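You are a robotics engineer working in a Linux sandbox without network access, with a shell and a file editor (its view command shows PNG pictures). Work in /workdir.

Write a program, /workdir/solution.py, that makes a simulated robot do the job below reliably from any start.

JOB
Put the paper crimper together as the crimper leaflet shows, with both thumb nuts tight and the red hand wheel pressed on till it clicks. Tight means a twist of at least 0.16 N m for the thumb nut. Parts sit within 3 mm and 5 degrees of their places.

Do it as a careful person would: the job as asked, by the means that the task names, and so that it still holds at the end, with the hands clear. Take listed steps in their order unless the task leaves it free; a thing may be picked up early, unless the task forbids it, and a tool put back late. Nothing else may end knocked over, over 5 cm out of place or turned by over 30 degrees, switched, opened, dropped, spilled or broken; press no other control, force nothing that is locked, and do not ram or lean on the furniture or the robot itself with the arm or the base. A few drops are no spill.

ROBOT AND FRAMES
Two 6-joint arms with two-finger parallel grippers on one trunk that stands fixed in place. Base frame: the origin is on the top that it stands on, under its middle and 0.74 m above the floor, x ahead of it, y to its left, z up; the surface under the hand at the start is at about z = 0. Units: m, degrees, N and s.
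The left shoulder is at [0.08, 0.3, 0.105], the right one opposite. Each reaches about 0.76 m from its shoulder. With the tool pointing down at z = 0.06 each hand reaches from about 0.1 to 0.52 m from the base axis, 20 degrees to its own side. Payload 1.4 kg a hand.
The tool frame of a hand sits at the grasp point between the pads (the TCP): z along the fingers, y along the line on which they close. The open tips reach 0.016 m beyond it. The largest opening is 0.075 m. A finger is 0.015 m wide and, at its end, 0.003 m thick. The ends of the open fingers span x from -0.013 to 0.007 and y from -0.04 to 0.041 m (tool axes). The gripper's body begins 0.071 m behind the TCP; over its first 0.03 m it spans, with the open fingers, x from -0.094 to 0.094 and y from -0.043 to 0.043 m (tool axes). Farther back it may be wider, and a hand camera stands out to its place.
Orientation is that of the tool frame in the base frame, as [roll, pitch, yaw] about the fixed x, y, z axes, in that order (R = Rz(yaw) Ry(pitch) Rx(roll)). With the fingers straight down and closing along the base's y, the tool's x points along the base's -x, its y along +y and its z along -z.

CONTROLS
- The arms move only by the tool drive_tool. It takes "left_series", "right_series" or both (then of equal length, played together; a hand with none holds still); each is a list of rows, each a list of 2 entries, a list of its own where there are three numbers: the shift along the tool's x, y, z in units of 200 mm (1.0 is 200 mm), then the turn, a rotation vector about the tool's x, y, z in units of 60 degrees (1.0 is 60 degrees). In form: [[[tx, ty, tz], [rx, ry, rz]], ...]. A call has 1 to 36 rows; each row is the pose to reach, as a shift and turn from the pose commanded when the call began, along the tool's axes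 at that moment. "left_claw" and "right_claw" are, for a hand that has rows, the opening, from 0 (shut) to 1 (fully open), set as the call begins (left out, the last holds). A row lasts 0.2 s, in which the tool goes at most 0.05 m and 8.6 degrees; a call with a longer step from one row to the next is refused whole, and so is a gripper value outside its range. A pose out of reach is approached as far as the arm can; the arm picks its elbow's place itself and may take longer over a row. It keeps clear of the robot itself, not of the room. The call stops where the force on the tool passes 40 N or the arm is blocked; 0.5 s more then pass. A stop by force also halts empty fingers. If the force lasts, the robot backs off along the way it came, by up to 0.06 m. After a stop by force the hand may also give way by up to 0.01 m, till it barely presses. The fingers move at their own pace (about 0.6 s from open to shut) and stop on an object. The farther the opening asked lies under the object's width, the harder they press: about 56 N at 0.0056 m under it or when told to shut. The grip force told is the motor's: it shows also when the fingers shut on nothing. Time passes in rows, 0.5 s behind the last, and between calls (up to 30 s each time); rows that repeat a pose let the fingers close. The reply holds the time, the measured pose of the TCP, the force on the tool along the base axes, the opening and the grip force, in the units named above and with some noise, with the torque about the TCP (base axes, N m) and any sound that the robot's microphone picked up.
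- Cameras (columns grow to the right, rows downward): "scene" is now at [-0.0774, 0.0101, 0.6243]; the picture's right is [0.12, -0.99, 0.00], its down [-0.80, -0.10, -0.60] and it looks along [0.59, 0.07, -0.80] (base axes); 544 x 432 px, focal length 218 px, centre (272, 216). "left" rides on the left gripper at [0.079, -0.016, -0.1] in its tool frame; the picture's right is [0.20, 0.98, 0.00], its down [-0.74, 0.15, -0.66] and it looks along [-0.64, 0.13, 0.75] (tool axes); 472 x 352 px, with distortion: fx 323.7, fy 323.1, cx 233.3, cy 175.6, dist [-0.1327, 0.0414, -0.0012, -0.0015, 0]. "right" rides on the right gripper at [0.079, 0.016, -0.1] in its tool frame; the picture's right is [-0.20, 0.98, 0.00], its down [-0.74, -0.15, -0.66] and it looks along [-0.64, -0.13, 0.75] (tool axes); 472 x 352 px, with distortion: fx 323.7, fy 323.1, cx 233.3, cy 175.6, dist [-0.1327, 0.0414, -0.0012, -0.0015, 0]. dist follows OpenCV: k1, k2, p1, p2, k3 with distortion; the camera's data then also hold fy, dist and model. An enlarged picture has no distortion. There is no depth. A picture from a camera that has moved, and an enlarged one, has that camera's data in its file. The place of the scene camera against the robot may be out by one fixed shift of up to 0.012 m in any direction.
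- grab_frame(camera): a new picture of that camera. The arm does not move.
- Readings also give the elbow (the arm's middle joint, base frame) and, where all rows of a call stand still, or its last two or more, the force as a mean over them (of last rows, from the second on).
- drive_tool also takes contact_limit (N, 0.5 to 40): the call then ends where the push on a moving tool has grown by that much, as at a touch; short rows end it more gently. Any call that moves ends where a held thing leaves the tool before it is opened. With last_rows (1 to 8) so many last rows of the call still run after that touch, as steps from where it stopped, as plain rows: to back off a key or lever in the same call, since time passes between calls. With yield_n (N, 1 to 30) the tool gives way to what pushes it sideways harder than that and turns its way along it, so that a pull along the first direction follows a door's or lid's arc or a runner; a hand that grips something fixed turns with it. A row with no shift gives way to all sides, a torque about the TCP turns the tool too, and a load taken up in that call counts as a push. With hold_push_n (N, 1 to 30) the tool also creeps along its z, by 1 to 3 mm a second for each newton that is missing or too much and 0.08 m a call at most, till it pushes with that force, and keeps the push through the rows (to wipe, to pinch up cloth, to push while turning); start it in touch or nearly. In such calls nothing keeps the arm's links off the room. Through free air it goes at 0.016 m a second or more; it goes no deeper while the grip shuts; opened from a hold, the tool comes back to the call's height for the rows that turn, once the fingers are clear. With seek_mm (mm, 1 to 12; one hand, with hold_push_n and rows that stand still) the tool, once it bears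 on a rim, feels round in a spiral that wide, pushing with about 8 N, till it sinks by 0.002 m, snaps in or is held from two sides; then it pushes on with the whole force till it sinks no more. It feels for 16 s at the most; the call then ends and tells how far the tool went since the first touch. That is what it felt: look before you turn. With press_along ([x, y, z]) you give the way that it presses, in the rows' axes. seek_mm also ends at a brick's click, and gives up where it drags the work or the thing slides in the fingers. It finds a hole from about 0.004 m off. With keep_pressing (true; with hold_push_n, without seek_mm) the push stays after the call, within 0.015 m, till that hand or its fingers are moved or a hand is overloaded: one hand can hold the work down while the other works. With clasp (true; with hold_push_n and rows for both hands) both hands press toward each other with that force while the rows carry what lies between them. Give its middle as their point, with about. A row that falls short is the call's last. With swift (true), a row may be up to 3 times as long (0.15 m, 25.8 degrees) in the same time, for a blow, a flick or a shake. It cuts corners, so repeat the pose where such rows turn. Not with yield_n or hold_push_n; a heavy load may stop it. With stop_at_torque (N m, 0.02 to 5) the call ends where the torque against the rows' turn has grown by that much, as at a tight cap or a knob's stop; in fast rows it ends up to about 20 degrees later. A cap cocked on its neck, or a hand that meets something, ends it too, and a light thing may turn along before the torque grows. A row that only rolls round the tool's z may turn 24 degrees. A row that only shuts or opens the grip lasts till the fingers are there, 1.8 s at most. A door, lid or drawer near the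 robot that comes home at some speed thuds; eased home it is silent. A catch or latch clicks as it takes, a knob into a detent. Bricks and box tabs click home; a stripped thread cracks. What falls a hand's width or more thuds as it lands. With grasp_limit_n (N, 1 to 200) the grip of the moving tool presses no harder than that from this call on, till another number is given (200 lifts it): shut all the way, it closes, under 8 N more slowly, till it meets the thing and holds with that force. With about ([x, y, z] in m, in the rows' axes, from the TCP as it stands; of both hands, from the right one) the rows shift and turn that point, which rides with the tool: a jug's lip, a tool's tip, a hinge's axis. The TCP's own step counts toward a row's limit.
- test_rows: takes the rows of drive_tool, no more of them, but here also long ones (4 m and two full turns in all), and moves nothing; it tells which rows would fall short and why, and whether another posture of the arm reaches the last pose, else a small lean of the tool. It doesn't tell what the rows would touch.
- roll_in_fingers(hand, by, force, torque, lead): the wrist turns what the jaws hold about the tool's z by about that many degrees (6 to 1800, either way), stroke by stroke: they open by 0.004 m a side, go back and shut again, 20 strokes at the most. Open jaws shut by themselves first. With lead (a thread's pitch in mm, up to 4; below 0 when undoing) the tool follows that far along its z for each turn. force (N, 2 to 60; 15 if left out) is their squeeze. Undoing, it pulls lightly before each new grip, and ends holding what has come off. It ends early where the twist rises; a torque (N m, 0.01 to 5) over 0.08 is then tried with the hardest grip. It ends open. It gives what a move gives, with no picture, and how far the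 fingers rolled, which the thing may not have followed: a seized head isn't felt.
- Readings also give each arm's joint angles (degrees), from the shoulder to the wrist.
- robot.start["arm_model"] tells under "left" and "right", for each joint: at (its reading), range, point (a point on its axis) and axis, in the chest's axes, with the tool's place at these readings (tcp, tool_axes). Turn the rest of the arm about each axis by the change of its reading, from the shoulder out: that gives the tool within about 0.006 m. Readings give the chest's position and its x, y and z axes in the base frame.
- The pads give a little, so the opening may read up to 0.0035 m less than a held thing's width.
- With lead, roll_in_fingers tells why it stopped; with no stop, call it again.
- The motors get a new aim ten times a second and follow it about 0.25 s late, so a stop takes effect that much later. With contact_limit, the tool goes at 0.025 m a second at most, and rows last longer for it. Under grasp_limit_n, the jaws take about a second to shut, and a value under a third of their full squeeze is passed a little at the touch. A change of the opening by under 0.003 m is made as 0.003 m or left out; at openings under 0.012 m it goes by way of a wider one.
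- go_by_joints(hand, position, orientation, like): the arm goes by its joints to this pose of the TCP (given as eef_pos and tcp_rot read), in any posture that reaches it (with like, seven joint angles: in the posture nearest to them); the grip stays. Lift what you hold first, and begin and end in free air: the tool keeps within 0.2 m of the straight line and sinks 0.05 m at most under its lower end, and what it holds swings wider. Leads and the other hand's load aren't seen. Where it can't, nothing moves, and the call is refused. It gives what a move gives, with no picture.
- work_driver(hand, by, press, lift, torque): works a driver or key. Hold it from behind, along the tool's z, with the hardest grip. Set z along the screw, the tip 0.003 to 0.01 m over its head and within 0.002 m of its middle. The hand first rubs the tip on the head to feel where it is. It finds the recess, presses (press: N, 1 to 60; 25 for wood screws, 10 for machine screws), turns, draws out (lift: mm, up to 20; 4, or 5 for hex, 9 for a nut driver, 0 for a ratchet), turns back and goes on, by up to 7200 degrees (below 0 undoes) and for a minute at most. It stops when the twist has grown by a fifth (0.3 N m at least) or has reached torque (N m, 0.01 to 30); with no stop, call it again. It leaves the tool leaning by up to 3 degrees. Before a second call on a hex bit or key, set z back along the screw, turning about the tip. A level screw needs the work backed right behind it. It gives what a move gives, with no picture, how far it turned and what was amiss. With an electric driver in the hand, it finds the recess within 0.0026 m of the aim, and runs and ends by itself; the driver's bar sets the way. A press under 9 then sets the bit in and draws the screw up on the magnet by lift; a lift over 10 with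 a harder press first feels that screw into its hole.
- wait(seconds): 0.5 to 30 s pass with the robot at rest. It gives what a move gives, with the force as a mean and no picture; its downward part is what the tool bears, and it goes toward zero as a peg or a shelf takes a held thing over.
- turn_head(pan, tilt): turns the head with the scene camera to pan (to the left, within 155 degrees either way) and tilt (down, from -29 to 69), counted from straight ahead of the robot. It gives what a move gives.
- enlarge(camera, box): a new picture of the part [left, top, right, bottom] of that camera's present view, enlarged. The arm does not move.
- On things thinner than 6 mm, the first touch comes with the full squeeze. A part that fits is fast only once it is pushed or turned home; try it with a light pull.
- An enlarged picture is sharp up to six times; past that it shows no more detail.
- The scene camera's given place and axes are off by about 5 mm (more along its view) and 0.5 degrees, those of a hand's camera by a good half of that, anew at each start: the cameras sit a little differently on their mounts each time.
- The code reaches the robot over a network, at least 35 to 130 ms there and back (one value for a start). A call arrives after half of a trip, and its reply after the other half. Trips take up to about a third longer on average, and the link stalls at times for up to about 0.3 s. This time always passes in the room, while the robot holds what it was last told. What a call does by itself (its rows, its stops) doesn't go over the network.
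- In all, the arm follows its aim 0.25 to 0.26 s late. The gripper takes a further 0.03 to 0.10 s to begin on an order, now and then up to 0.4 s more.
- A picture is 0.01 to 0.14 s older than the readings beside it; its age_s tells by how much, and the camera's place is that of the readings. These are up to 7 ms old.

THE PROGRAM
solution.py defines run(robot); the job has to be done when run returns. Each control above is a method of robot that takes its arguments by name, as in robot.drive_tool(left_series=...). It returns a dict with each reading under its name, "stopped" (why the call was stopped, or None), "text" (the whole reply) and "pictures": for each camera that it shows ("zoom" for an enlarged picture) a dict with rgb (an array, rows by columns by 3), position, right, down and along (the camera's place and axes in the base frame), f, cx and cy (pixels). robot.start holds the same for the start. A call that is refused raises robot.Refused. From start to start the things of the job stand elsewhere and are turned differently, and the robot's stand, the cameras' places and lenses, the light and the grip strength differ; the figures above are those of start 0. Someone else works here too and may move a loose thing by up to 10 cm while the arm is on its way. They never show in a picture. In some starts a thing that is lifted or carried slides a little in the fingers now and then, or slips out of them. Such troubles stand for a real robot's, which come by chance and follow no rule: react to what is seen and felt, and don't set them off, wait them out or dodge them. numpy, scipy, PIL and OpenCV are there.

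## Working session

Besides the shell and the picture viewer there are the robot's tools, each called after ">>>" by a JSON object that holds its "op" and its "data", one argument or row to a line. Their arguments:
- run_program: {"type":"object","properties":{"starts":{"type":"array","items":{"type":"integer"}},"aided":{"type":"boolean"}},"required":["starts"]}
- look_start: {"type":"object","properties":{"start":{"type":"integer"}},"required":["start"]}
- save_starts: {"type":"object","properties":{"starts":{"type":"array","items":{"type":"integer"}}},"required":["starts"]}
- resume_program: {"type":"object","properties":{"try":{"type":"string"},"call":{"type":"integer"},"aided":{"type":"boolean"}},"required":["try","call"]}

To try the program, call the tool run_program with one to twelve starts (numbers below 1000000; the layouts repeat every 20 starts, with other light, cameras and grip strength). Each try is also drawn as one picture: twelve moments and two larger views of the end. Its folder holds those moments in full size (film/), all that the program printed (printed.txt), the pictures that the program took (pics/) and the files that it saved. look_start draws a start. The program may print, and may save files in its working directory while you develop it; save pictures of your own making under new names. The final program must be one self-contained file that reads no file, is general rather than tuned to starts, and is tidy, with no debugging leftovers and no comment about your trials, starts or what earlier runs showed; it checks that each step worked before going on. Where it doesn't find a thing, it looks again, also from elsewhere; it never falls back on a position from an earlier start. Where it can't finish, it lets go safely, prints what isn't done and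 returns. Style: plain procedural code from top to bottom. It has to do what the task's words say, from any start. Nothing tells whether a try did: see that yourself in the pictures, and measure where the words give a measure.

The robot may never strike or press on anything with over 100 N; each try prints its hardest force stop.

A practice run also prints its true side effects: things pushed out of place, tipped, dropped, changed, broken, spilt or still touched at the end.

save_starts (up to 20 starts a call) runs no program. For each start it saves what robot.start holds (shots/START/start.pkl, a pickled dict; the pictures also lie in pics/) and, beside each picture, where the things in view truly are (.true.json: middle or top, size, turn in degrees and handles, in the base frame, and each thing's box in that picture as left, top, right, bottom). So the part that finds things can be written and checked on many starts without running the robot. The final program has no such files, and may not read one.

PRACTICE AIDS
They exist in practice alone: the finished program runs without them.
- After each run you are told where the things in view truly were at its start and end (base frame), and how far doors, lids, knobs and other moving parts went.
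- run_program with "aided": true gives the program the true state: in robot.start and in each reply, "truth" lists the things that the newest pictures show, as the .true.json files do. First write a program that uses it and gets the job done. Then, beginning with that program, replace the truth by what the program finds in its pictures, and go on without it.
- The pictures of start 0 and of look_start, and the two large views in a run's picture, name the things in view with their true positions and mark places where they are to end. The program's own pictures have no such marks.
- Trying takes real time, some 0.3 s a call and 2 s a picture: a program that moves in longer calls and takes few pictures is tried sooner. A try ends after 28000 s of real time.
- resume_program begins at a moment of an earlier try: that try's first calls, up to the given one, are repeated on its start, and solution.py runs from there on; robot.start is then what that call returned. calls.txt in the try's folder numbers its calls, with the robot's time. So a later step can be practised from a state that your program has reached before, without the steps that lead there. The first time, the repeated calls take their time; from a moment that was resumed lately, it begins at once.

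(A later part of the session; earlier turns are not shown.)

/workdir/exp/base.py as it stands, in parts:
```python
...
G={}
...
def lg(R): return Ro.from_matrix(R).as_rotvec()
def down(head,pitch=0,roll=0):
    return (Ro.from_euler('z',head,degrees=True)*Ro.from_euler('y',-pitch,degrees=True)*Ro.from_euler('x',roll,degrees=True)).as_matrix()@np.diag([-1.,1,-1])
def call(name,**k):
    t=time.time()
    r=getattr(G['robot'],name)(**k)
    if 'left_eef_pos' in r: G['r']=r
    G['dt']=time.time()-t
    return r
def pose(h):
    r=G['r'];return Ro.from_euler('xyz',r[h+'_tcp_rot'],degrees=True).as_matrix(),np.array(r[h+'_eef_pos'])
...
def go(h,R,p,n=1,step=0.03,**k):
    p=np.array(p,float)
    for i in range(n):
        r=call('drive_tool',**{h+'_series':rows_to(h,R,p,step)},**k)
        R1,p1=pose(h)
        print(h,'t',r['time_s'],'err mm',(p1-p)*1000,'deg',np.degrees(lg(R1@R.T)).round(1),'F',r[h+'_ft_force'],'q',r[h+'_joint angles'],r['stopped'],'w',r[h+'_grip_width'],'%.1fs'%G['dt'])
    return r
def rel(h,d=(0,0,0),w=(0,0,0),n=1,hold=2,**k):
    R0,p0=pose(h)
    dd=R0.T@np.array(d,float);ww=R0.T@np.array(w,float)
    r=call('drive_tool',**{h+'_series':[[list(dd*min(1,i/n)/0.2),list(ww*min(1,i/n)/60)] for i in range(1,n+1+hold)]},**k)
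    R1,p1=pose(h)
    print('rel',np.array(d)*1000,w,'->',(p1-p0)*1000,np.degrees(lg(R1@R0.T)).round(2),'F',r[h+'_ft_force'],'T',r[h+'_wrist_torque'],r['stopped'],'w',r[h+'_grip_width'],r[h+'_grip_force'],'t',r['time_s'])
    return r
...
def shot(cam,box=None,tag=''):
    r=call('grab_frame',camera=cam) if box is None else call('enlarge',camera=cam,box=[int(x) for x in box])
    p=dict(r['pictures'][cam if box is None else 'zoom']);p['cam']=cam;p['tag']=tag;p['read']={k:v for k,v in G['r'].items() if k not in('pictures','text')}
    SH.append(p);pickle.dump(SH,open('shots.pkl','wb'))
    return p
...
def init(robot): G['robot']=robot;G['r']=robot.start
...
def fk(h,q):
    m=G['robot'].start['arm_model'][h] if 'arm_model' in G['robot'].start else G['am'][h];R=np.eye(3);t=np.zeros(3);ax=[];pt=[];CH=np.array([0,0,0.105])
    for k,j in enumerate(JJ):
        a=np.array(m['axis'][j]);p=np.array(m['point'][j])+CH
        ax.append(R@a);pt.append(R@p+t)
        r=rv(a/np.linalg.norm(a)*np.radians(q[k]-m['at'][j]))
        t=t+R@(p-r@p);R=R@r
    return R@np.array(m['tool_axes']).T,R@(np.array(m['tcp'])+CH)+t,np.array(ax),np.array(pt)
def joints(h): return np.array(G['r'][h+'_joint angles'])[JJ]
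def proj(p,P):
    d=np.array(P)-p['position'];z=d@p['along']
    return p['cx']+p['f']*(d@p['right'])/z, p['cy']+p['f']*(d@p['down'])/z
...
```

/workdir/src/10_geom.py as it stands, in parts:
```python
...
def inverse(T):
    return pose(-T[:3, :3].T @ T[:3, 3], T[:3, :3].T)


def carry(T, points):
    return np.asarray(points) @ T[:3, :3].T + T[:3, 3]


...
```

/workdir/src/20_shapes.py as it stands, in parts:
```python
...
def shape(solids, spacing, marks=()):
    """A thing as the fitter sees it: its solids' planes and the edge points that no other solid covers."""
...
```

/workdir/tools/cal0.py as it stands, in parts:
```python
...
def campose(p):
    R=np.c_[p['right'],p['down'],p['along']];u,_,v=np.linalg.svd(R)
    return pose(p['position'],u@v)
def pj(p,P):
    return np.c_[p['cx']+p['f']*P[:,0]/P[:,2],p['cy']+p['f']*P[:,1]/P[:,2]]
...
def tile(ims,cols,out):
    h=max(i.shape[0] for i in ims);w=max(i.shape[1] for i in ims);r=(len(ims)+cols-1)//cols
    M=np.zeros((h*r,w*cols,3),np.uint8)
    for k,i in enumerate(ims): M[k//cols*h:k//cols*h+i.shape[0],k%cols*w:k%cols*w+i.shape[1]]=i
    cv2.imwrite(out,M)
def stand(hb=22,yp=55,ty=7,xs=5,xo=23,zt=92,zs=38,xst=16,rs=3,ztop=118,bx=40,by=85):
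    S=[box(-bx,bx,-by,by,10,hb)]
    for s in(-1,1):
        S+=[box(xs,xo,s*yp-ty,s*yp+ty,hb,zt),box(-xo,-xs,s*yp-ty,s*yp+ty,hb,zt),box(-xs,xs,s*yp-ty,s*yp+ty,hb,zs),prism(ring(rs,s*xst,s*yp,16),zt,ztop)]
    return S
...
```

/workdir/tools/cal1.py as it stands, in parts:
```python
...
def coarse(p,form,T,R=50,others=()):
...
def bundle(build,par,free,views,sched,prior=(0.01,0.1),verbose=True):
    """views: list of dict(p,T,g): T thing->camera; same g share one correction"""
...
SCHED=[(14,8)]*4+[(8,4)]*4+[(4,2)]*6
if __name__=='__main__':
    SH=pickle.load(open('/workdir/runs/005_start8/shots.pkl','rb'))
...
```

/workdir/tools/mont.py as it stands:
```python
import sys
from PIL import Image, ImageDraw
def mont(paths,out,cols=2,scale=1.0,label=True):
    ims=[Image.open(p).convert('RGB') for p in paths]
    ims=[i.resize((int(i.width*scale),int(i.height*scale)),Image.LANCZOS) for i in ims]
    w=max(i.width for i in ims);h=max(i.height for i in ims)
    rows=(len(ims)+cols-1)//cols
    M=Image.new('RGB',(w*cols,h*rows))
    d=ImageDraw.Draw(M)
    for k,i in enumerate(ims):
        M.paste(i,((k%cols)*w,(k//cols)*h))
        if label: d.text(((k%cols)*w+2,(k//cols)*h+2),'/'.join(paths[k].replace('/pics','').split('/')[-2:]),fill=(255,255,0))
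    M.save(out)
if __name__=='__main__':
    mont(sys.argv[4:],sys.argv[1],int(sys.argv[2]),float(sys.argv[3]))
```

>>> {"op": "run_program", "data": {
  "starts": [12,5,11,23],
  "aided": true
}}

```text
start 12: the program ran to its end; ended at 103 s after 89 calls; force stops 0; side effects: none; picture: runs/006_start12/film.png
truly, at the start (base frame, m): driving roller middle [0.265, 0.19, 0.024], turned 10.0 degrees; idler roller middle [0.327, 0.196, 0.024], turned -8.0 degrees; pressure block middle [0.192, -0.113, 0.007], turned -172.0 degrees; pressure block middle [0.18, 0.037, 0.007], turned -176.0 degrees; bridge plate middle [0.363, -0.186, 0.023], turned -90.0 degrees; thumb nut middle [0.445, -0.035, 0.017], turned -111.0 degrees; hand wheel middle [0.404, 0.186, 0.03], turned -180.0 degrees; crimper stand middle [0.305, 0.0, 0.064], turned -90.0 degrees; crimper project board middle [0.337, 0.0, 0.014], turned -90.0 degrees; crimper leaflet middle [0.58, 0.012, 0.133], turned -90.0 degrees; purple scrapbook album middle [0.617, 0.575, 0.048], turned -95.0 degrees; grey scrapbook album middle [0.617, 0.575, 0.016], turned -87.0 degrees; red twine spool middle [0.677, -0.53, 0.04], turned 90.0 degrees; green twine spool middle [0.637, -0.61, 0.04], turned 90.0 degrees
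truly, at the end (base frame, m): driving roller middle [0.265, 0.19, 0.024], turned 10.0 degrees; idler roller middle [0.327, 0.196, 0.024], turned -8.0 degrees; pressure block middle [0.192, -0.113, 0.007], turned -172.0 degrees; pressure block middle [0.18, 0.037, 0.007], turned -176.0 degrees; bridge plate middle [0.363, -0.186, 0.023], turned -90.0 degrees; thumb nut middle [0.381, -0.059, 0.017], turned 176.0 degrees; thumb nut middle [0.445, -0.035, 0.017], turned -111.0 degrees; hand wheel middle [0.404, 0.186, 0.03], turned -180.0 degrees; crimper stand middle [0.305, 0.0, 0.064], turned -90.0 degrees; crimper project board middle [0.337, 0.0, 0.014], turned -90.0 degrees; crimper leaflet middle [0.58, 0.012, 0.133], turned -90.0 degrees; purple scrapbook album middle [0.617, 0.575, 0.048], turned -95.0 degrees; grey scrapbook album middle [0.617, 0.575, 0.016], turned -87.0 degrees

start 5: the program ran to its end; ended at 89 s after 80 calls; force stops 0; side effects: none; picture: runs/006_start5/film.png
truly, at the start (base frame, m): driving roller middle [0.265, 0.09, 0.024], turned 9.0 degrees; idler roller middle [0.327, 0.096, 0.024], turned -6.0 degrees; pressure block middle [0.228, -0.243, 0.023], turned -66.0 degrees; pressure block middle [0.223, -0.054, 0.023], turned 135.0 degrees; bridge plate middle [0.363, -0.286, 0.023], turned -90.0 degrees; thumb nut middle [0.453, -0.115, 0.017], turned -97.0 degrees; thumb nut middle [0.421, -0.32, 0.017], turned 134.0 degrees; hand wheel middle [0.404, 0.086, 0.03], turned -180.0 degrees; crimper leaflet middle [0.588, -0.18, 0.133], turned -88.0 degrees; crimper project board middle [0.337, -0.1, 0.014], turned -90.0 degrees; crimper stand middle [0.305, -0.1, 0.064], turned -90.0 degrees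; purple scrapbook album middle [0.617, 0.475, 0.048], turned -95.0 degrees; grey scrapbook album middle [0.617, 0.475, 0.016], turned -87.0 degrees; red twine spool middle [0.677, -0.63, 0.04], turned 90.0 degrees
truly, at the end (base frame, m): driving roller middle [0.265, 0.09, 0.024], turned 9.0 degrees; idler roller middle [0.327, 0.096, 0.024], turned -6.0 degrees; pressure block middle [0.228, -0.243, 0.023], turned -66.0 degrees; pressure block middle [0.223, -0.054, 0.023], turned 135.0 degrees; bridge plate middle [0.363, -0.286, 0.023], turned -90.0 degrees; thumb nut middle [0.453, -0.115, 0.017], turned -97.0 degrees; thumb nut middle [0.421, -0.32, 0.017], turned 134.0 degrees; hand wheel middle [0.404, 0.086, 0.03], turned -180.0 degrees; crimper stand middle [0.305, -0.1, 0.064], turned -90.0 degrees; crimper project board middle [0.337, -0.1, 0.014], turned -90.0 degrees; crimper leaflet middle [0.588, -0.18, 0.133], turned -88.0 degrees; purple scrapbook album middle [0.617, 0.475, 0.048], turned -95.0 degrees; grey scrapbook album middle [0.617, 0.475, 0.016], turned -87.0 degrees

start 11: the program ran to its end; ended at 95 s after 80 calls; force stops 0; side effects: none; picture: runs/006_start11/film.png
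truly, at the start (base frame, m): driving roller middle [0.265, 0.24, 0.024], turned 9.0 degrees; idler roller middle [0.327, 0.246, 0.024], turned -6.0 degrees; pressure block middle [0.221, -0.074, 0.023], turned -89.0 degrees; pressure block middle [0.223, 0.071, 0.023], turned -178.0 degrees; bridge plate middle [0.363, -0.136, 0.023], turned -90.0 degrees; thumb nut middle [0.401, 0.097, 0.017], turned 150.0 degrees; thumb nut middle [0.448, 0.014, 0.017], turned 41.0 degrees; hand wheel middle [0.404, 0.236, 0.03], turned -180.0 degrees; crimper stand middle [0.305, 0.05, 0.064], turned -90.0 degrees; crimper project board middle [0.337, 0.05, 0.014], turned -90.0 degrees; crimper leaflet middle [0.577, 0.05, 0.133], turned -90.0 degrees; red twine spool middle [0.677, -0.48, 0.04], turned 90.0 degrees; green twine spool middle [0.637, -0.56, 0.04], turned 90.0 degrees; purple scrapbook album middle [0.617, 0.625, 0.048], turned -95.0 degrees; grey scrapbook album middle [0.617, 0.625, 0.016], turned -87.0 degrees
truly, at the end (base frame, m): driving roller middle [0.265, 0.24, 0.024], turned 9.0 degrees; idler roller middle [0.327, 0.246, 0.024], turned -6.0 degrees; pressure block middle [0.221, -0.074, 0.023], turned -90.0 degrees; pressure block middle [0.223, 0.071, 0.023], turned -178.0 degrees; bridge plate middle [0.363, -0.136, 0.023], turned -90.0 degrees; thumb nut middle [0.401, 0.097, 0.017], turned 150.0 degrees; thumb nut middle [0.448, 0.014, 0.017], turned 41.0 degrees; hand wheel middle [0.404, 0.236, 0.03], turned -180.0 degrees; crimper stand middle [0.305, 0.05, 0.064], turned -90.0 degrees; crimper project board middle [0.337, 0.05, 0.014], turned -90.0 degrees; crimper leaflet middle [0.577, 0.05, 0.133], turned -90.0 degrees; red twine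 spool middle [0.677, -0.48, 0.04], turned 90.0 degrees; green twine spool middle [0.637, -0.56, 0.04], turned 90.0 degrees

start 23: the program ran to its end; ended at 106 s after 89 calls; force stops 0; side effects: none; picture: runs/006_start23/film.png
truly, at the start (base frame, m): driving roller middle [0.265, 0.19, 0.024], turned 10.0 degrees; idler roller middle [0.327, 0.196, 0.024], turned -4.0 degrees; pressure block middle [0.22, -0.039, 0.023], turned 109.0 degrees; pressure block middle [0.222, -0.201, 0.023], turned -34.0 degrees; bridge plate middle [0.363, -0.186, 0.023], turned -90.0 degrees; thumb nut middle [0.407, -0.089, 0.017], turned -173.0 degrees; thumb nut middle [0.429, -0.229, 0.017], turned 120.0 degrees; hand wheel middle [0.404, 0.186, 0.03], turned -180.0 degrees; crimper leaflet middle [0.58, 0.052, 0.133], turned -89.0 degrees; crimper project board middle [0.337, 0.0, 0.014], turned -90.0 degrees; crimper stand middle [0.305, 0.0, 0.064], turned -90.0 degrees; purple scrapbook album middle [0.617, 0.575, 0.048], turned -95.0 degrees; grey scrapbook album middle [0.617, 0.575, 0.016], turned -87.0 degrees; red twine spool middle [0.677, -0.53, 0.04], turned 90.0 degrees; green twine spool middle [0.637, -0.61, 0.04], turned 90.0 degrees
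truly, at the end (base frame, m): driving roller middle [0.265, 0.19, 0.024], turned 10.0 degrees; idler roller middle [0.327, 0.196, 0.024], turned -4.0 degrees; pressure block middle [0.22, -0.039, 0.023], turned 109.0 degrees; bridge plate middle [0.363, -0.186, 0.023], turned -90.0 degrees; thumb nut middle [0.407, -0.089, 0.017], turned -173.0 degrees; thumb nut middle [0.429, -0.229, 0.017], turned 120.0 degrees; hand wheel middle [0.404, 0.186, 0.03], turned -180.0 degrees; crimper stand middle [0.305, 0.0, 0.064], turned -90.0 degrees; crimper project board middle [0.337, 0.0, 0.014], turned -90.0 degrees; crimper leaflet middle [0.58, 0.052, 0.133], turned -89.0 degrees; purple scrapbook album middle [0.617, 0.575, 0.048], turned -95.0 degrees; grey scrapbook album middle [0.617, 0.575, 0.016], turned -87.0 degrees
```

```bash
cd /workdir; python3 - <<'E'
import sys;sys.path.insert(0,'tools')
from cal0 import *
SH=pickle.load(open('runs/006_start12/shots.pkl','rb'))
ims=[p['rgb'][:,:,::-1] for p in SH if p['tag']=='grip']+[p['rgb'][:,:,::-1] for p in SH if p['tag'] in('fing','fingz')][:7]
ims=[(255*(i/255.)**0.7).astype(np.uint8) for i in ims]
tile([ims[i] for i in [0,1,2,3,4,6,8,9]],4,'view/a.png')
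E
```

```text
(no output)
```

View /workdir/view/a.png

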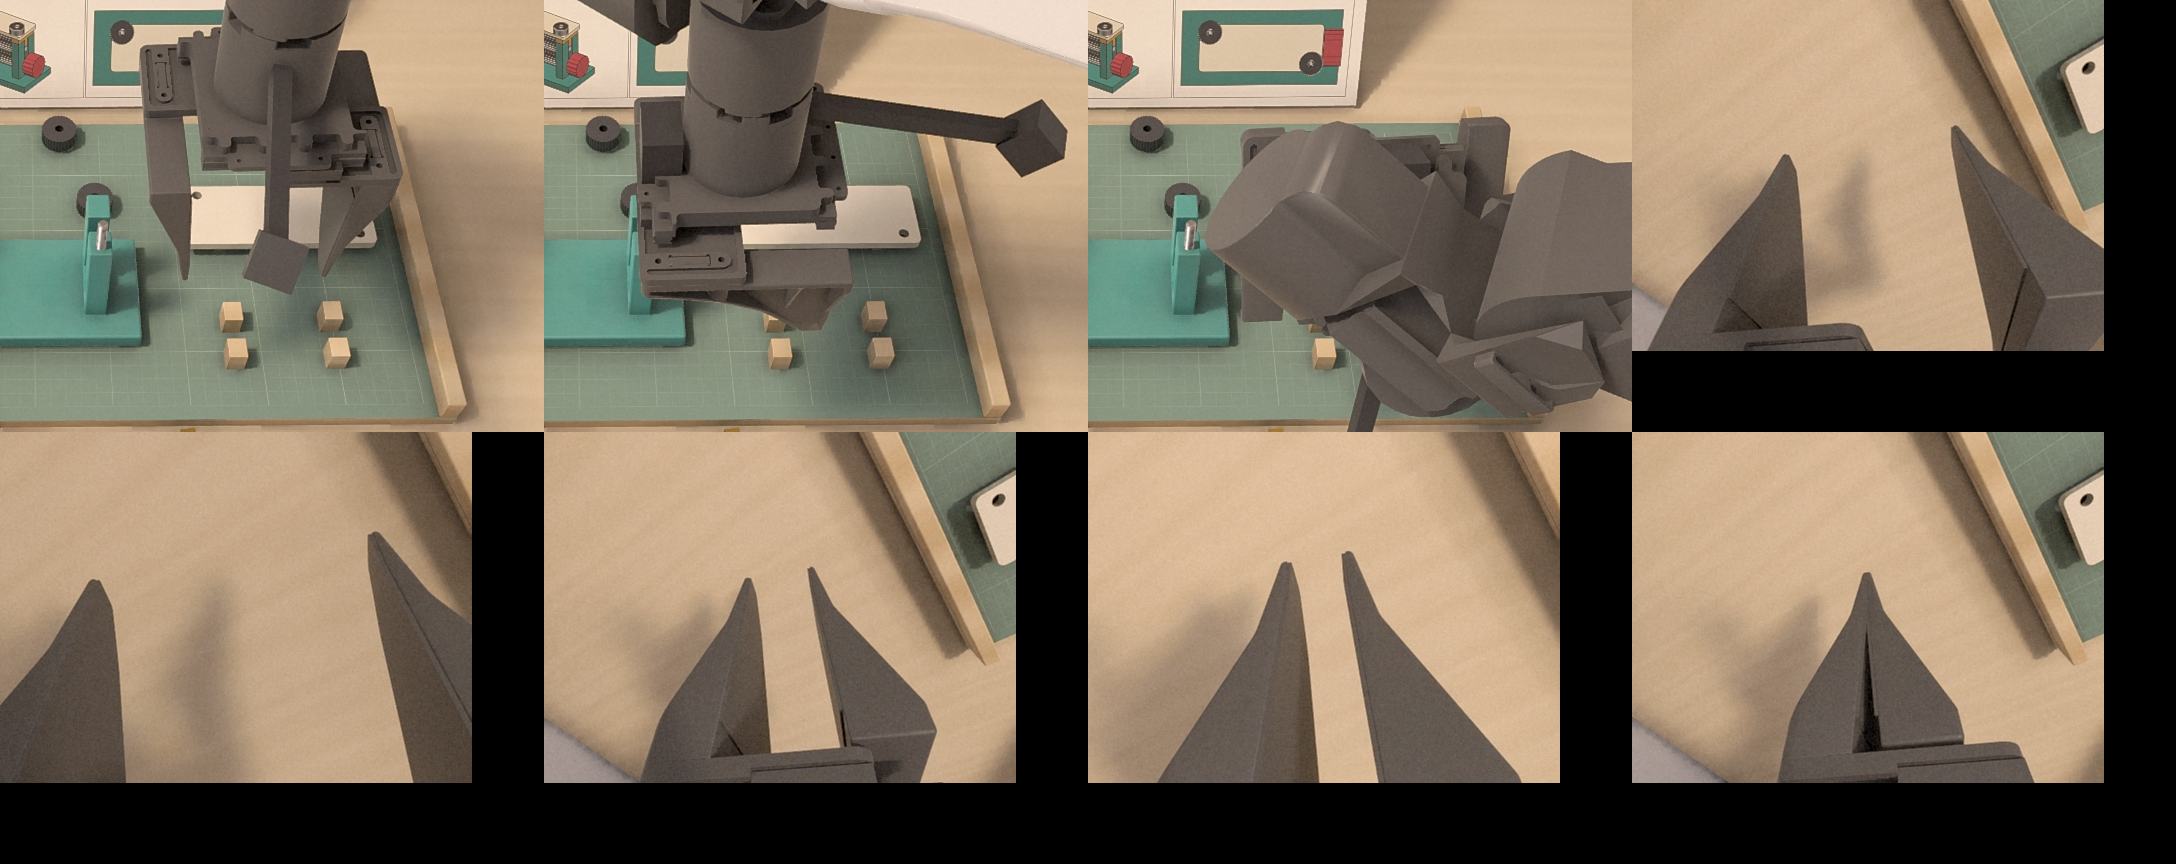

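```bash
cd /workdir; cat > exp/e4.py <<'E'
def ikq(h,q):
    R,p=pose(h);q=q.copy()
    for i in range(4):
        r,t,ax,pt=fk(h,q)
        Jm=np.r_[np.cross(ax,t-pt).T,0.06*ax.T]
        q=q+np.degrees(np.linalg.solve(Jm,np.r_[p-t,0.06*lg(R@r.T)]))
    return q
def jrows(h,dqs):
    q=joints(h);R,p,_,_=fk(h,q);rows=[]
    for dq in dqs:
        r,t,_,_=fk(h,q+dq)
        rows.append([list(R.T@(t-p)/0.2),list(np.degrees(lg(R.T@r))/60)])
    return rows
def run(robot):
    init(robot)
    go('right',down(0,0),[0.27,-0.16,0.11],2)
    go('left',down(-45,20),[0.3,0.25,0.17],1)
    go('left',down(-90,55),[0.27,0.12,0.2],2)
    a=shot('left',[0,0,472,352]);u,v=proj(a,pose('right')[1]+[0.02,0,0.04]);u=np.clip(u,90,380);v=np.clip(v,68,284)
    shot('left',[u-90,v-67,u+90,v+67])
    go('left',down(-45,20),[0.3,0.25,0.17],1)
    go('right',down(60,12),[0.29,-0.07,0.14],2)
    h='right'
    q0=ikq(h,joints(h))
    for s in(1,-1):
        out=[]
        for i in range(30):
            call('drive_tool',right_series=jrows(h,[s*np.array([.1,.1,.1,.2,.2,.2])]))
            out.append(ikq(h,joints(h))-q0)
        for j in range(6): print(j,' '.join('%.2f'%x for x in np.array(out)[:,j]))
    D=np.array([0.6,0.85,0.95,0.8,0.8,0.65])
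    rng=np.random.default_rng(0)
    for name,seq in [('none',[0]),('fast',[a*(-1)**i for i,a in enumerate(np.linspace(2.2,0.4,16))]+[0]),('slow',[a*(-1)**i for i,a in enumerate(np.linspace(1.5,0.5,10)) for k in range(2)]+[0]),('one',[-1.6,-1.6,0.9,0.9,0.9,0])]:
        P=[]
        for i in range(8):
            d=rng.choice([-1,1],6)*D*2
            call('drive_tool',right_series=jrows(h,[d,d,d,0*d,0*d]))
            call('drive_tool',right_series=jrows(h,[D*a for a in seq]))
            P.append(np.r_[pose(h)[1]*1000,ikq(h,joints(h))-q0])
        P=np.array(P);print(name,'mean',P.mean(0).round(2),'sd',P.std(0).round(2))
E
cat exp/base.py exp/e4.py | sed "s/^        print(h,'t'/        if r['stopped']: print(h,'t'/; s/^    print('rel'/    if 0: print('rel'/" > solution.py
```

```text
(no output)
```

>>> {"op": "run_program", "data": {
  "starts": [8,3]
}}

```text
start 8: the program crashed; ended at 86 s after 88 calls; force stops 0; side effects: none; picture: runs/007_start8/film.png
truly, at the start (base frame, m): driving roller middle [0.265, 0.19, 0.024], turned 10.0 degrees; idler roller middle [0.327, 0.196, 0.024], turned -5.0 degrees; pressure block middle [0.227, -0.156, 0.023], turned -17.0 degrees; pressure block middle [0.224, -0.071, 0.023], turned 29.0 degrees; bridge plate middle [0.363, -0.186, 0.023], turned -90.0 degrees; thumb nut middle [0.446, -0.114, 0.017], turned 22.0 degrees; thumb nut middle [0.438, -0.008, 0.017], turned 16.0 degrees; hand wheel middle [0.404, 0.186, 0.03], turned -180.0 degrees; crimper stand middle [0.305, 0.0, 0.064], turned -90.0 degrees; crimper project board middle [0.337, 0.0, 0.014], turned -90.0 degrees; crimper leaflet middle [0.589, 0.005, 0.133], turned -89.0 degrees; purple scrapbook album middle [0.617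, 0.575, 0.048], turned -95.0 degrees; grey scrapbook album middle [0.617, 0.575, 0.016], turned -87.0 degrees; red twine spool middle [0.677, -0.53, 0.04], turned 90.0 degrees; green twine spool middle [0.637, -0.61, 0.04], turned 90.0 degrees
truly, at the end (base frame, m): driving roller middle [0.265, 0.19, 0.024], turned 10.0 degrees; idler roller middle [0.327, 0.196, 0.024], turned -5.0 degrees; pressure block middle [0.227, -0.156, 0.023], turned -17.0 degrees; pressure block middle [0.224, -0.071, 0.023], turned 29.0 degrees; bridge plate middle [0.363, -0.186, 0.023], turned -90.0 degrees; thumb nut middle [0.446, -0.114, 0.017], turned 22.0 degrees; thumb nut middle [0.438, -0.008, 0.017], turned 16.0 degrees; hand wheel middle [0.404, 0.186, 0.03], turned -180.0 degrees; crimper stand middle [0.305, 0.0, 0.064], turned -90.0 degrees; crimper project board middle [0.337, 0.0, 0.014], turned -90.0 degrees; crimper leaflet middle [0.589, 0.005, 0.133], turned -89.0 degrees
6 2.39 2.52 2.52 2.64 2.68 2.71 2.99 3.03 3.02 3.09 3.13 3.33
2 -0.30 -0.32 -0.42 -0.39 -0.48 -0.38 -0.37 -0.43 -0.43 -0.49 -0.53 -0.52 -0.49 -0.46 -0.39 -0.50 -0.47 -0.47 -0.38 -0.54 -0.26 -0.24 -0.23 -0.20 -0.07 0.36 0.41 0.35 0.63 0.78
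3 -0.06 -0.06 0.03 -0.01 0.08 0.18 0.20 0.58 0.73 1.05 1.19 1.56 1.61 1.95 1.93 2.09 2.57 2.74 2.79 3.14 3.23 3.41 3.49 3.72 4.05 4.09 4.20 4.68 4.73 4.97
4 -0.01 -0.01 -0.06 -0.03 0.00 0.01 0.12 0.08 0.29 0.35 0.65 0.86 0.90 1.03 1.48 1.65 1.79 1.74 1.88 2.32 2.53 2.49 2.86 2.94 3.31 3.32 3.68 3.78 4.06 4.17
5 -0.05 -0.04 -0.07 -0.07 -0.03 -0.05 0.01 0.03 0.38 0.55 0.88 1.13 1.22 1.33 1.58 1.75 2.01 2.00 2.24 2.72 2.95 2.89 3.25 3.48 3.70 3.89 4.24 4.35 4.65 4.69
0 2.61 2.61 2.59 2.44 2.48 2.42 2.39 2.28 2.28 2.27 2.24 2.21 2.00 1.92 1.69 1.70 1.67 1.50 1.44 1.23 1.18 0.98 0.90 0.79 0.71 0.60 0.51 0.45 0.37 0.26
1 3.45 3.45 3.48 3.42 3.46 3.42 3.43 3.46 3.37 3.37 3.40 3.41 3.39 3.44 3.37 3.31 3.29 3.33 3.29 3.25 3.30 3.25 3.22 3.31 3.17 3.10 3.06 2.76 2.72 2.71
2 0.74 0.76 0.73 0.79 0.73 0.77 0.76 0.72 0.79 0.78 0.77 0.79 0.78 0.68 0.74 0.79 0.80 0.45 0.44 0.49 0.37 0.38 0.09 -0.07 -0.03 -0.11 -0.17 -0.27 -0.39 -0.51
3 5.09 5.06 5.07 4.99 5.00 4.90 4.91 4.93 4.54 4.45 4.06 3.95 3.94 3.82 3.50 3.12 2.93 3.00 2.66 2.23 2.22 2.17 2.13 1.82 1.57 1.46 1.40 0.91 0.81 0.72
4 4.21 4.21 4.20 4.09 4.08 4.07 4.07 3.96 3.99 3.95 3.66 3.54 3.20 3.05 2.65 2.56 2.52 2.24 2.14 1.71 1.57 1.11 0.89 0.77 0.56 0.36 0.19 0.03 -0.17 -0.47
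5 4.80 4.80 4.77 4.72 4.66 4.71 4.67 4.56 4.47 4.06 3.83 3.81 3.40 3.13 2.80 2.71 2.69 2.42 2.28 1.98 1.83 1.53 1.26 1.06 0.90 0.69 0.51 0.28 0.12 -0.09
none mean [292.69 -62.65 139.17  -0.14   1.53  -1.54  -0.11  -1.06  -0.4 ] sd [3.16 2.9  7.11 0.39 0.67 0.86 0.64 0.49 0.47]
Traceback (most recent call last):
  File "solution.py", line 98, in run
    call('drive_tool',right_series=jrows(h,[D*a for a in seq]))
    ~~~~^^^^^^^^^^^^^^^^^^^^^^^^^^^^^^^^^^^^^^^^^^^^^^^^^^^^^^^
  File "solution.py", line 11, in call
    r=getattr(G['robot'],name)(**k)
Refused: row 2 steps farther than a row can; nothing moved

start 3: the program crashed; ended at 85 s after 88 calls; force stops 0; side effects: none; picture: runs/007_start3/film.png
truly, at the start (base frame, m): driving roller middle [0.265, 0.19, 0.024], turned 10.0 degrees; idler roller middle [0.327, 0.196, 0.024], turned -4.0 degrees; pressure block middle [0.22, -0.039, 0.023], turned 109.0 degrees; pressure block middle [0.222, -0.201, 0.023], turned -34.0 degrees; bridge plate middle [0.363, -0.186, 0.023], turned -90.0 degrees; thumb nut middle [0.407, -0.089, 0.017], turned -173.0 degrees; thumb nut middle [0.429, -0.229, 0.017], turned 120.0 degrees; hand wheel middle [0.404, 0.186, 0.03], turned -180.0 degrees; crimper leaflet middle [0.58, 0.052, 0.133], turned -89.0 degrees; crimper project board middle [0.337, 0.0, 0.014], turned -90.0 degrees; crimper stand middle [0.305, 0.0, 0.064], turned -90.0 degrees; purple scrapbook album middle [0.617, 0.575, 0.048], turned -95.0 degrees; grey scrapbook album middle [0.617, 0.575, 0.016], turned -87.0 degrees; red twine spool middle [0.677, -0.53, 0.04], turned 90.0 degrees; green twine spool middle [0.637, -0.61, 0.04], turned 90.0 degrees
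truly, at the end (base frame, m): driving roller middle [0.265, 0.19, 0.024], turned 10.0 degrees; idler roller middle [0.327, 0.196, 0.024], turned -4.0 degrees; pressure block middle [0.22, -0.039, 0.023], turned 109.0 degrees; pressure block middle [0.222, -0.201, 0.023], turned -34.0 degrees; bridge plate middle [0.363, -0.186, 0.023], turned -90.0 degrees; thumb nut middle [0.407, -0.089, 0.017], turned -173.0 degrees; thumb nut middle [0.429, -0.229, 0.017], turned 120.0 degrees; hand wheel middle [0.404, 0.186, 0.03], turned -180.0 degrees; crimper stand middle [0.305, 0.0, 0.064], turned -90.0 degrees; crimper project board middle [0.337, 0.0, 0.014], turned -90.0 degrees; crimper leaflet middle [0.58, 0.052, 0.133], turned -89.0 degrees
1.35 1.52 1.52 1.58 1.73 1.89 1.87 2.03 2.37 2.40 2.34 2.39 2.43 2.47 2.61 2.78 2.79 3.23
2 -0.06 -0.01 0.02 -0.04 -0.07 -0.00 0.02 -0.09 0.01 -0.06 -0.03 0.05 0.04 -0.05 0.01 0.04 0.05 0.01 0.16 0.10 0.06 0.09 0.25 0.45 0.54 0.68 0.82 0.83 1.03 0.97
3 0.03 -0.01 -0.04 -0.04 -0.02 -0.06 -0.08 0.02 0.20 0.30 0.50 0.66 0.74 1.19 1.23 1.65 1.73 2.09 2.12 2.31 2.69 2.79 2.96 3.11 3.36 3.42 3.74 3.96 4.18 4.70
4 -0.00 0.06 0.19 0.27 0.27 0.36 0.36 0.39 0.54 0.63 1.15 1.40 1.42 1.80 1.84 1.89 2.16 2.31 2.55 2.64 2.81 3.10 3.29 3.38 3.47 3.82 3.96 4.04 4.54 4.60
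5 -0.00 0.05 0.09 0.07 0.09 0.07 0.07 0.30 0.43 0.66 1.00 1.35 1.34 1.64 1.72 1.94 2.00 2.32 2.34 2.53 2.77 3.19 3.58 3.67 3.79 3.83 4.14 4.34 4.56 4.73
0 2.71 2.71 2.70 2.73 2.66 2.60 2.55 2.53 2.48 2.43 2.50 2.42 2.42 2.39 2.37 2.39 2.10 2.09 1.86 1.92 1.75 1.73 1.55 1.44 1.06 1.02 1.05 1.01 0.76 0.77
1 3.29 3.29 3.30 3.29 3.30 3.33 3.32 3.37 3.29 3.25 3.39 3.31 3.32 3.37 3.29 3.26 3.30 3.37 3.37 3.31 3.25 3.24 2.86 2.88 2.97 2.93 2.69 2.69 2.41 2.41
2 0.94 0.94 0.94 0.98 0.96 0.92 0.94 0.85 0.94 1.04 0.81 0.88 0.85 0.80 0.86 0.86 0.78 0.67 0.65 0.75 0.64 0.69 0.65 0.25 0.09 0.16 0.16 0.07 0.07 -0.09
3 4.80 4.80 4.78 4.76 4.78 4.80 4.80 4.85 4.76 4.21 4.33 4.17 4.06 3.65 3.48 3.01 2.87 2.93 2.62 2.38 2.26 2.04 1.64 1.60 1.53 1.11 0.96 0.86 0.52 0.43
4 4.52 4.52 4.52 4.52 4.42 4.32 4.32 4.22 4.09 4.00 3.80 3.56 3.21 3.13 3.08 2.97 2.38 2.27 1.87 1.82 1.75 1.69 1.25 1.24 0.62 0.52 0.40 0.35 -0.06 -0.26
5 4.80 4.80 4.79 4.83 4.76 4.70 4.75 4.72 4.27 4.23 4.30 4.13 3.82 3.70 3.48 3.32 2.83 2.72 2.40 2.35 2.30 2.08 1.62 1.53 0.95 0.92 0.77 0.74 0.42 0.23
none mean [292.77 -60.4  139.57   0.32   1.23  -1.17  -0.53  -0.71  -0.23] sd [2.61 3.05 8.26 0.31 0.89 0.89 0.54 0.56 0.47]
Traceback (most recent call last):
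  File "solution.py", line 98, in run
    call('drive_tool',right_series=jrows(h,[D*a for a in seq]))
    ~~~~^^^^^^^^^^^^^^^^^^^^^^^^^^^^^^^^^^^^^^^^^^^^^^^^^^^^^^^
  File "solution.py", line 11, in call
    r=getattr(G['robot'],name)(**k)
Refused: row 2 steps farther than a row can; nothing moved
```

```bash
cd /workdir; cat runs/007_start8/printed.txt; tail -n 4 runs/007_start3/printed.txt;  python3 tools/mont.py view/a.png 2 1.6 runs/007_start8/pics/*zoom.png
```

```text
0 0.05 0.06 0.04 0.05 0.09 0.09 0.35 0.30 0.57 0.56 0.70 0.88 0.88 0.90 1.16 1.24 1.32 1.33 1.36 1.66 1.70 1.65 1.91 1.95 2.09 2.19 2.34 2.35 2.36 2.60
1 0.37 0.39 0.61 0.73 0.82 1.03 0.96 1.27 1.28 1.51 1.55 1.84 1.85 1.97 1.91 2.03 2.41 2.46 2.39 2.52 2.52 2.64 2.68 2.71 2.99 3.03 3.02 3.09 3.13 3.33
2 -0.30 -0.32 -0.42 -0.39 -0.48 -0.38 -0.37 -0.43 -0.43 -0.49 -0.53 -0.52 -0.49 -0.46 -0.39 -0.50 -0.47 -0.47 -0.38 -0.54 -0.26 -0.24 -0.23 -0.20 -0.07 0.36 0.41 0.35 0.63 0.78
3 -0.06 -0.06 0.03 -0.01 0.08 0.18 0.20 0.58 0.73 1.05 1.19 1.56 1.61 1.95 1.93 2.09 2.57 2.74 2.79 3.14 3.23 3.41 3.49 3.72 4.05 4.09 4.20 4.68 4.73 4.97
4 -0.01 -0.01 -0.06 -0.03 0.00 0.01 0.12 0.08 0.29 0.35 0.65 0.86 0.90 1.03 1.48 1.65 1.79 1.74 1.88 2.32 2.53 2.49 2.86 2.94 3.31 3.32 3.68 3.78 4.06 4.17
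5 -0.05 -0.04 -0.07 -0.07 -0.03 -0.05 0.01 0.03 0.38 0.55 0.88 1.13 1.22 1.33 1.58 1.75 2.01 2.00 2.24 2.72 2.95 2.89 3.25 3.48 3.70 3.89 4.24 4.35 4.65 4.69
0 2.61 2.61 2.59 2.44 2.48 2.42 2.39 2.28 2.28 2.27 2.24 2.21 2.00 1.92 1.69 1.70 1.67 1.50 1.44 1.23 1.18 0.98 0.90 0.79 0.71 0.60 0.51 0.45 0.37 0.26
1 3.45 3.45 3.48 3.42 3.46 3.42 3.43 3.46 3.37 3.37 3.40 3.41 3.39 3.44 3.37 3.31 3.29 3.33 3.29 3.25 3.30 3.25 3.22 3.31 3.17 3.10 3.06 2.76 2.72 2.71
2 0.74 0.76 0.73 0.79 0.73 0.77 0.76 0.72 0.79 0.78 0.77 0.79 0.78 0.68 0.74 0.79 0.80 0.45 0.44 0.49 0.37 0.38 0.09 -0.07 -0.03 -0.11 -0.17 -0.27 -0.39 -0.51
3 5.09 5.06 5.07 4.99 5.00 4.90 4.91 4.93 4.54 4.45 4.06 3.95 3.94 3.82 3.50 3.12 2.93 3.00 2.66 2.23 2.22 2.17 2.13 1.82 1.57 1.46 1.40 0.91 0.81 0.72
4 4.21 4.21 4.20 4.09 4.08 4.07 4.07 3.96 3.99 3.95 3.66 3.54 3.20 3.05 2.65 2.56 2.52 2.24 2.14 1.71 1.57 1.11 0.89 0.77 0.56 0.36 0.19 0.03 -0.17 -0.47
5 4.80 4.80 4.77 4.72 4.66 4.71 4.67 4.56 4.47 4.06 3.83 3.81 3.40 3.13 2.80 2.71 2.69 2.42 2.28 1.98 1.83 1.53 1.26 1.06 0.90 0.69 0.51 0.28 0.12 -0.09
none mean [292.69 -62.65 139.17  -0.14   1.53  -1.54  -0.11  -1.06  -0.4 ] sd [3.16 2.9  7.11 0.39 0.67 0.86 0.64 0.49 0.47]
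Traceback (most recent call last):
  File "solution.py", line 98, in run
    call('drive_tool',right_series=jrows(h,[D*a for a in seq]))
    ~~~~^^^^^^^^^^^^^^^^^^^^^^^^^^^^^^^^^^^^^^^^^^^^^^^^^^^^^^^
  File "solution.py", line 11, in call
    r=getattr(G['robot'],name)(**k)
Refused: row 2 steps farther than a row can; nothing moved
           ~~~~~~~~~~~~^^
Refused: row 2 steps farther than a row can; nothing moved
```

View /workdir/view/a.png

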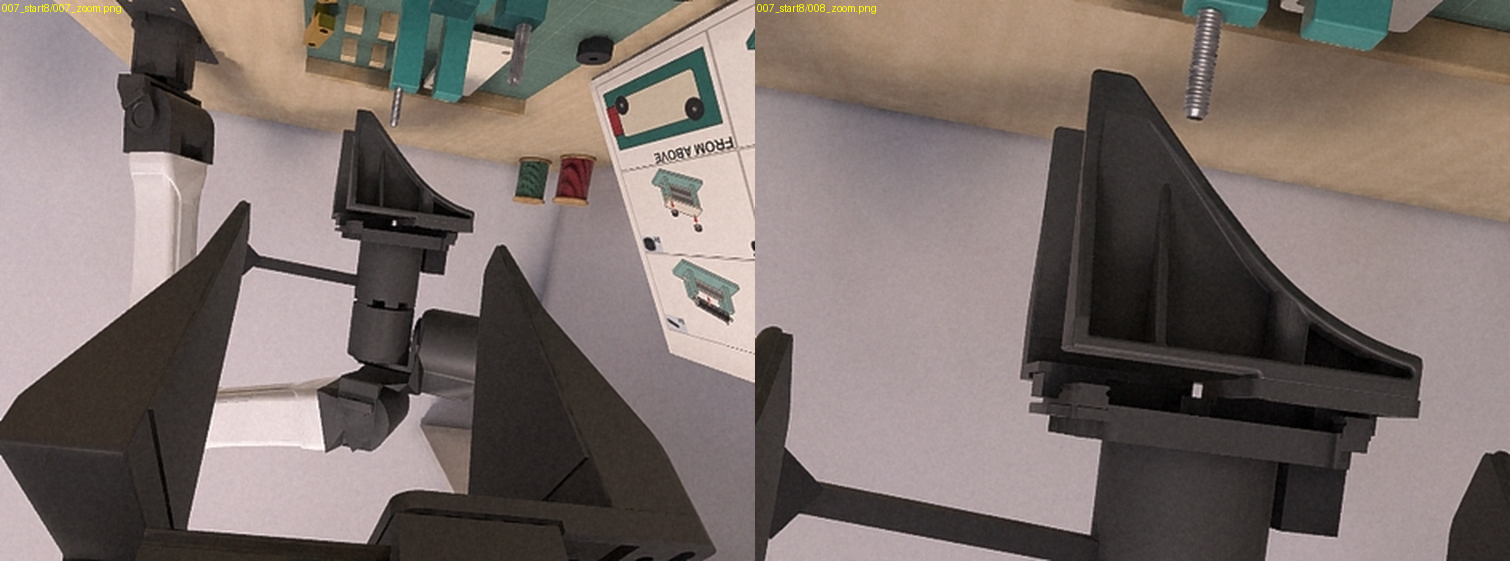

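```bash
cd /workdir
cat > tools/cal3.py <<'E'
from cal1 import *
SP=dict(hb=22,yp=55,ty=7,xs=5.5,xo=23,zt=93,zs=40,xst=17,rs=3,ztop=117.5,bx=40,by=85)
def scene(q):
    S=stand(**SP)+[box(q['x0'],q['x1'],-q['by'],q['by'],0,10)]
    for s in(-1,1): S.append(box(q['rx0'],q['rx1'],s*q['r0'],s*q['r1'],10,q['rz']))
    for y in(q['py0'],q['py1']):
        for s in(-1,1): S.append(box(q['px']+s*q['pd']-q['pw'],q['px']+s*q['pd']+q['pw'],y-q['pl'],y+q['pl'],10,q['pz']))
    return shape(S,2.5)
PAR=dict(x0=-93,x1=157,by=285,rx0=-93,rx1=157,r0=271,r1=285,rz=28,py0=-146,py1=-212,px=-36,pd=14,pw=6,pl=6,pz=27)
if __name__=='__main__':
    V=[];ims=[]
    for s,y in((12,0),(5,-0.1),(11,0.05),(23,0)):
        SH=pickle.load(open(f'/workdir/runs/006_start{s}/shots.pkl','rb'))
        T=coarse(SH[0],scene(PAR),inverse(campose(SH[0]))@pose((0.305,y,0)),20)
        v=[dict(p=SH[i],T=T,g=s) for i in range(4)]
        bundle(scene,PAR,[],v[:1],SCHED[4:],verbose=False)
        for u in v:u['T']=v[0]['T']
        V+=v
    par=bundle(scene,PAR,list(PAR),V,SCHED[4:]+SCHED[8:])
    for v,y in zip(V[::4],(0,-.1,.05,0)): print(gap(campose(v['p']),pose((0.305,y,0))@inverse(v['T']))*np.r_[[1000]*3,[57.3]*3])
    # top-down rectified view
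    v=V[8];G=np.mgrid[200:-100:-.25,300:-300:-.25];out=np.zeros(G.shape[1:]+(3,),np.uint8)
    for v in V[8:12]:
        P=carry(v['T'],np.c_[G[0].ravel(),G[1].ravel(),np.full(G[0].size,10)]*MM);uv=pj(v['p'],P).astype(np.float32)-.5
        im=cv2.remap(np.ascontiguousarray(v['p']['rgb'][:,:,::-1]),uv[:,0].reshape(G[0].shape),uv[:,1].reshape(G[0].shape),cv2.INTER_CUBIC)
        k=im.min(2)>0;k=cv2.erode(k.astype(np.uint8),np.ones((9,9)))>0;out[k]=im[k]
    for x in range(-100,201,50): cv2.putText(out,str(x),(0,(200-x)*4),0,0.7,(0,0,255),2);cv2.line(out,(50,(200-x)*4),(90,(200-x)*4),(0,0,255))
    for y in range(-300,301,50): cv2.putText(out,str(y),((300-y)*4,30),0,0.7,(0,0,255),2);cv2.line(out,((300-y)*4,30),((300-y)*4,150),(0,0,255))
    cv2.imwrite('/workdir/view/a.png',cv2.resize(out,None,fx=.75,fy=.75,interpolation=cv2.INTER_AREA))
E
time python3 tools/cal3.py
```

```text
{'x0': -93.35, 'x1': 155.92, 'by': 284.41, 'rx0': -92.55, 'rx1': 157.18, 'r0': 273.81, 'r1': 285.31, 'rz': 25.95, 'py0': -146.22, 'py1': -212.33, 'px': -36.05, 'pd': 14.01, 'pw': 6.99, 'pl': 5.86, 'pz': 26.08} rms 0.29 inl 0.76
[-2.612 -6.515  3.325 -0.17   0.435  0.142]
[-3.564  0.714  1.722 -0.644  0.05  -0.164]
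[ 4.163 -7.205 -1.306 -0.006  0.429  0.281]
[ 5.724 -1.841 -4.504  0.166 -0.106  0.005]
real	0m33.777s
user	0m35.386s
sys	0m0.931s
```

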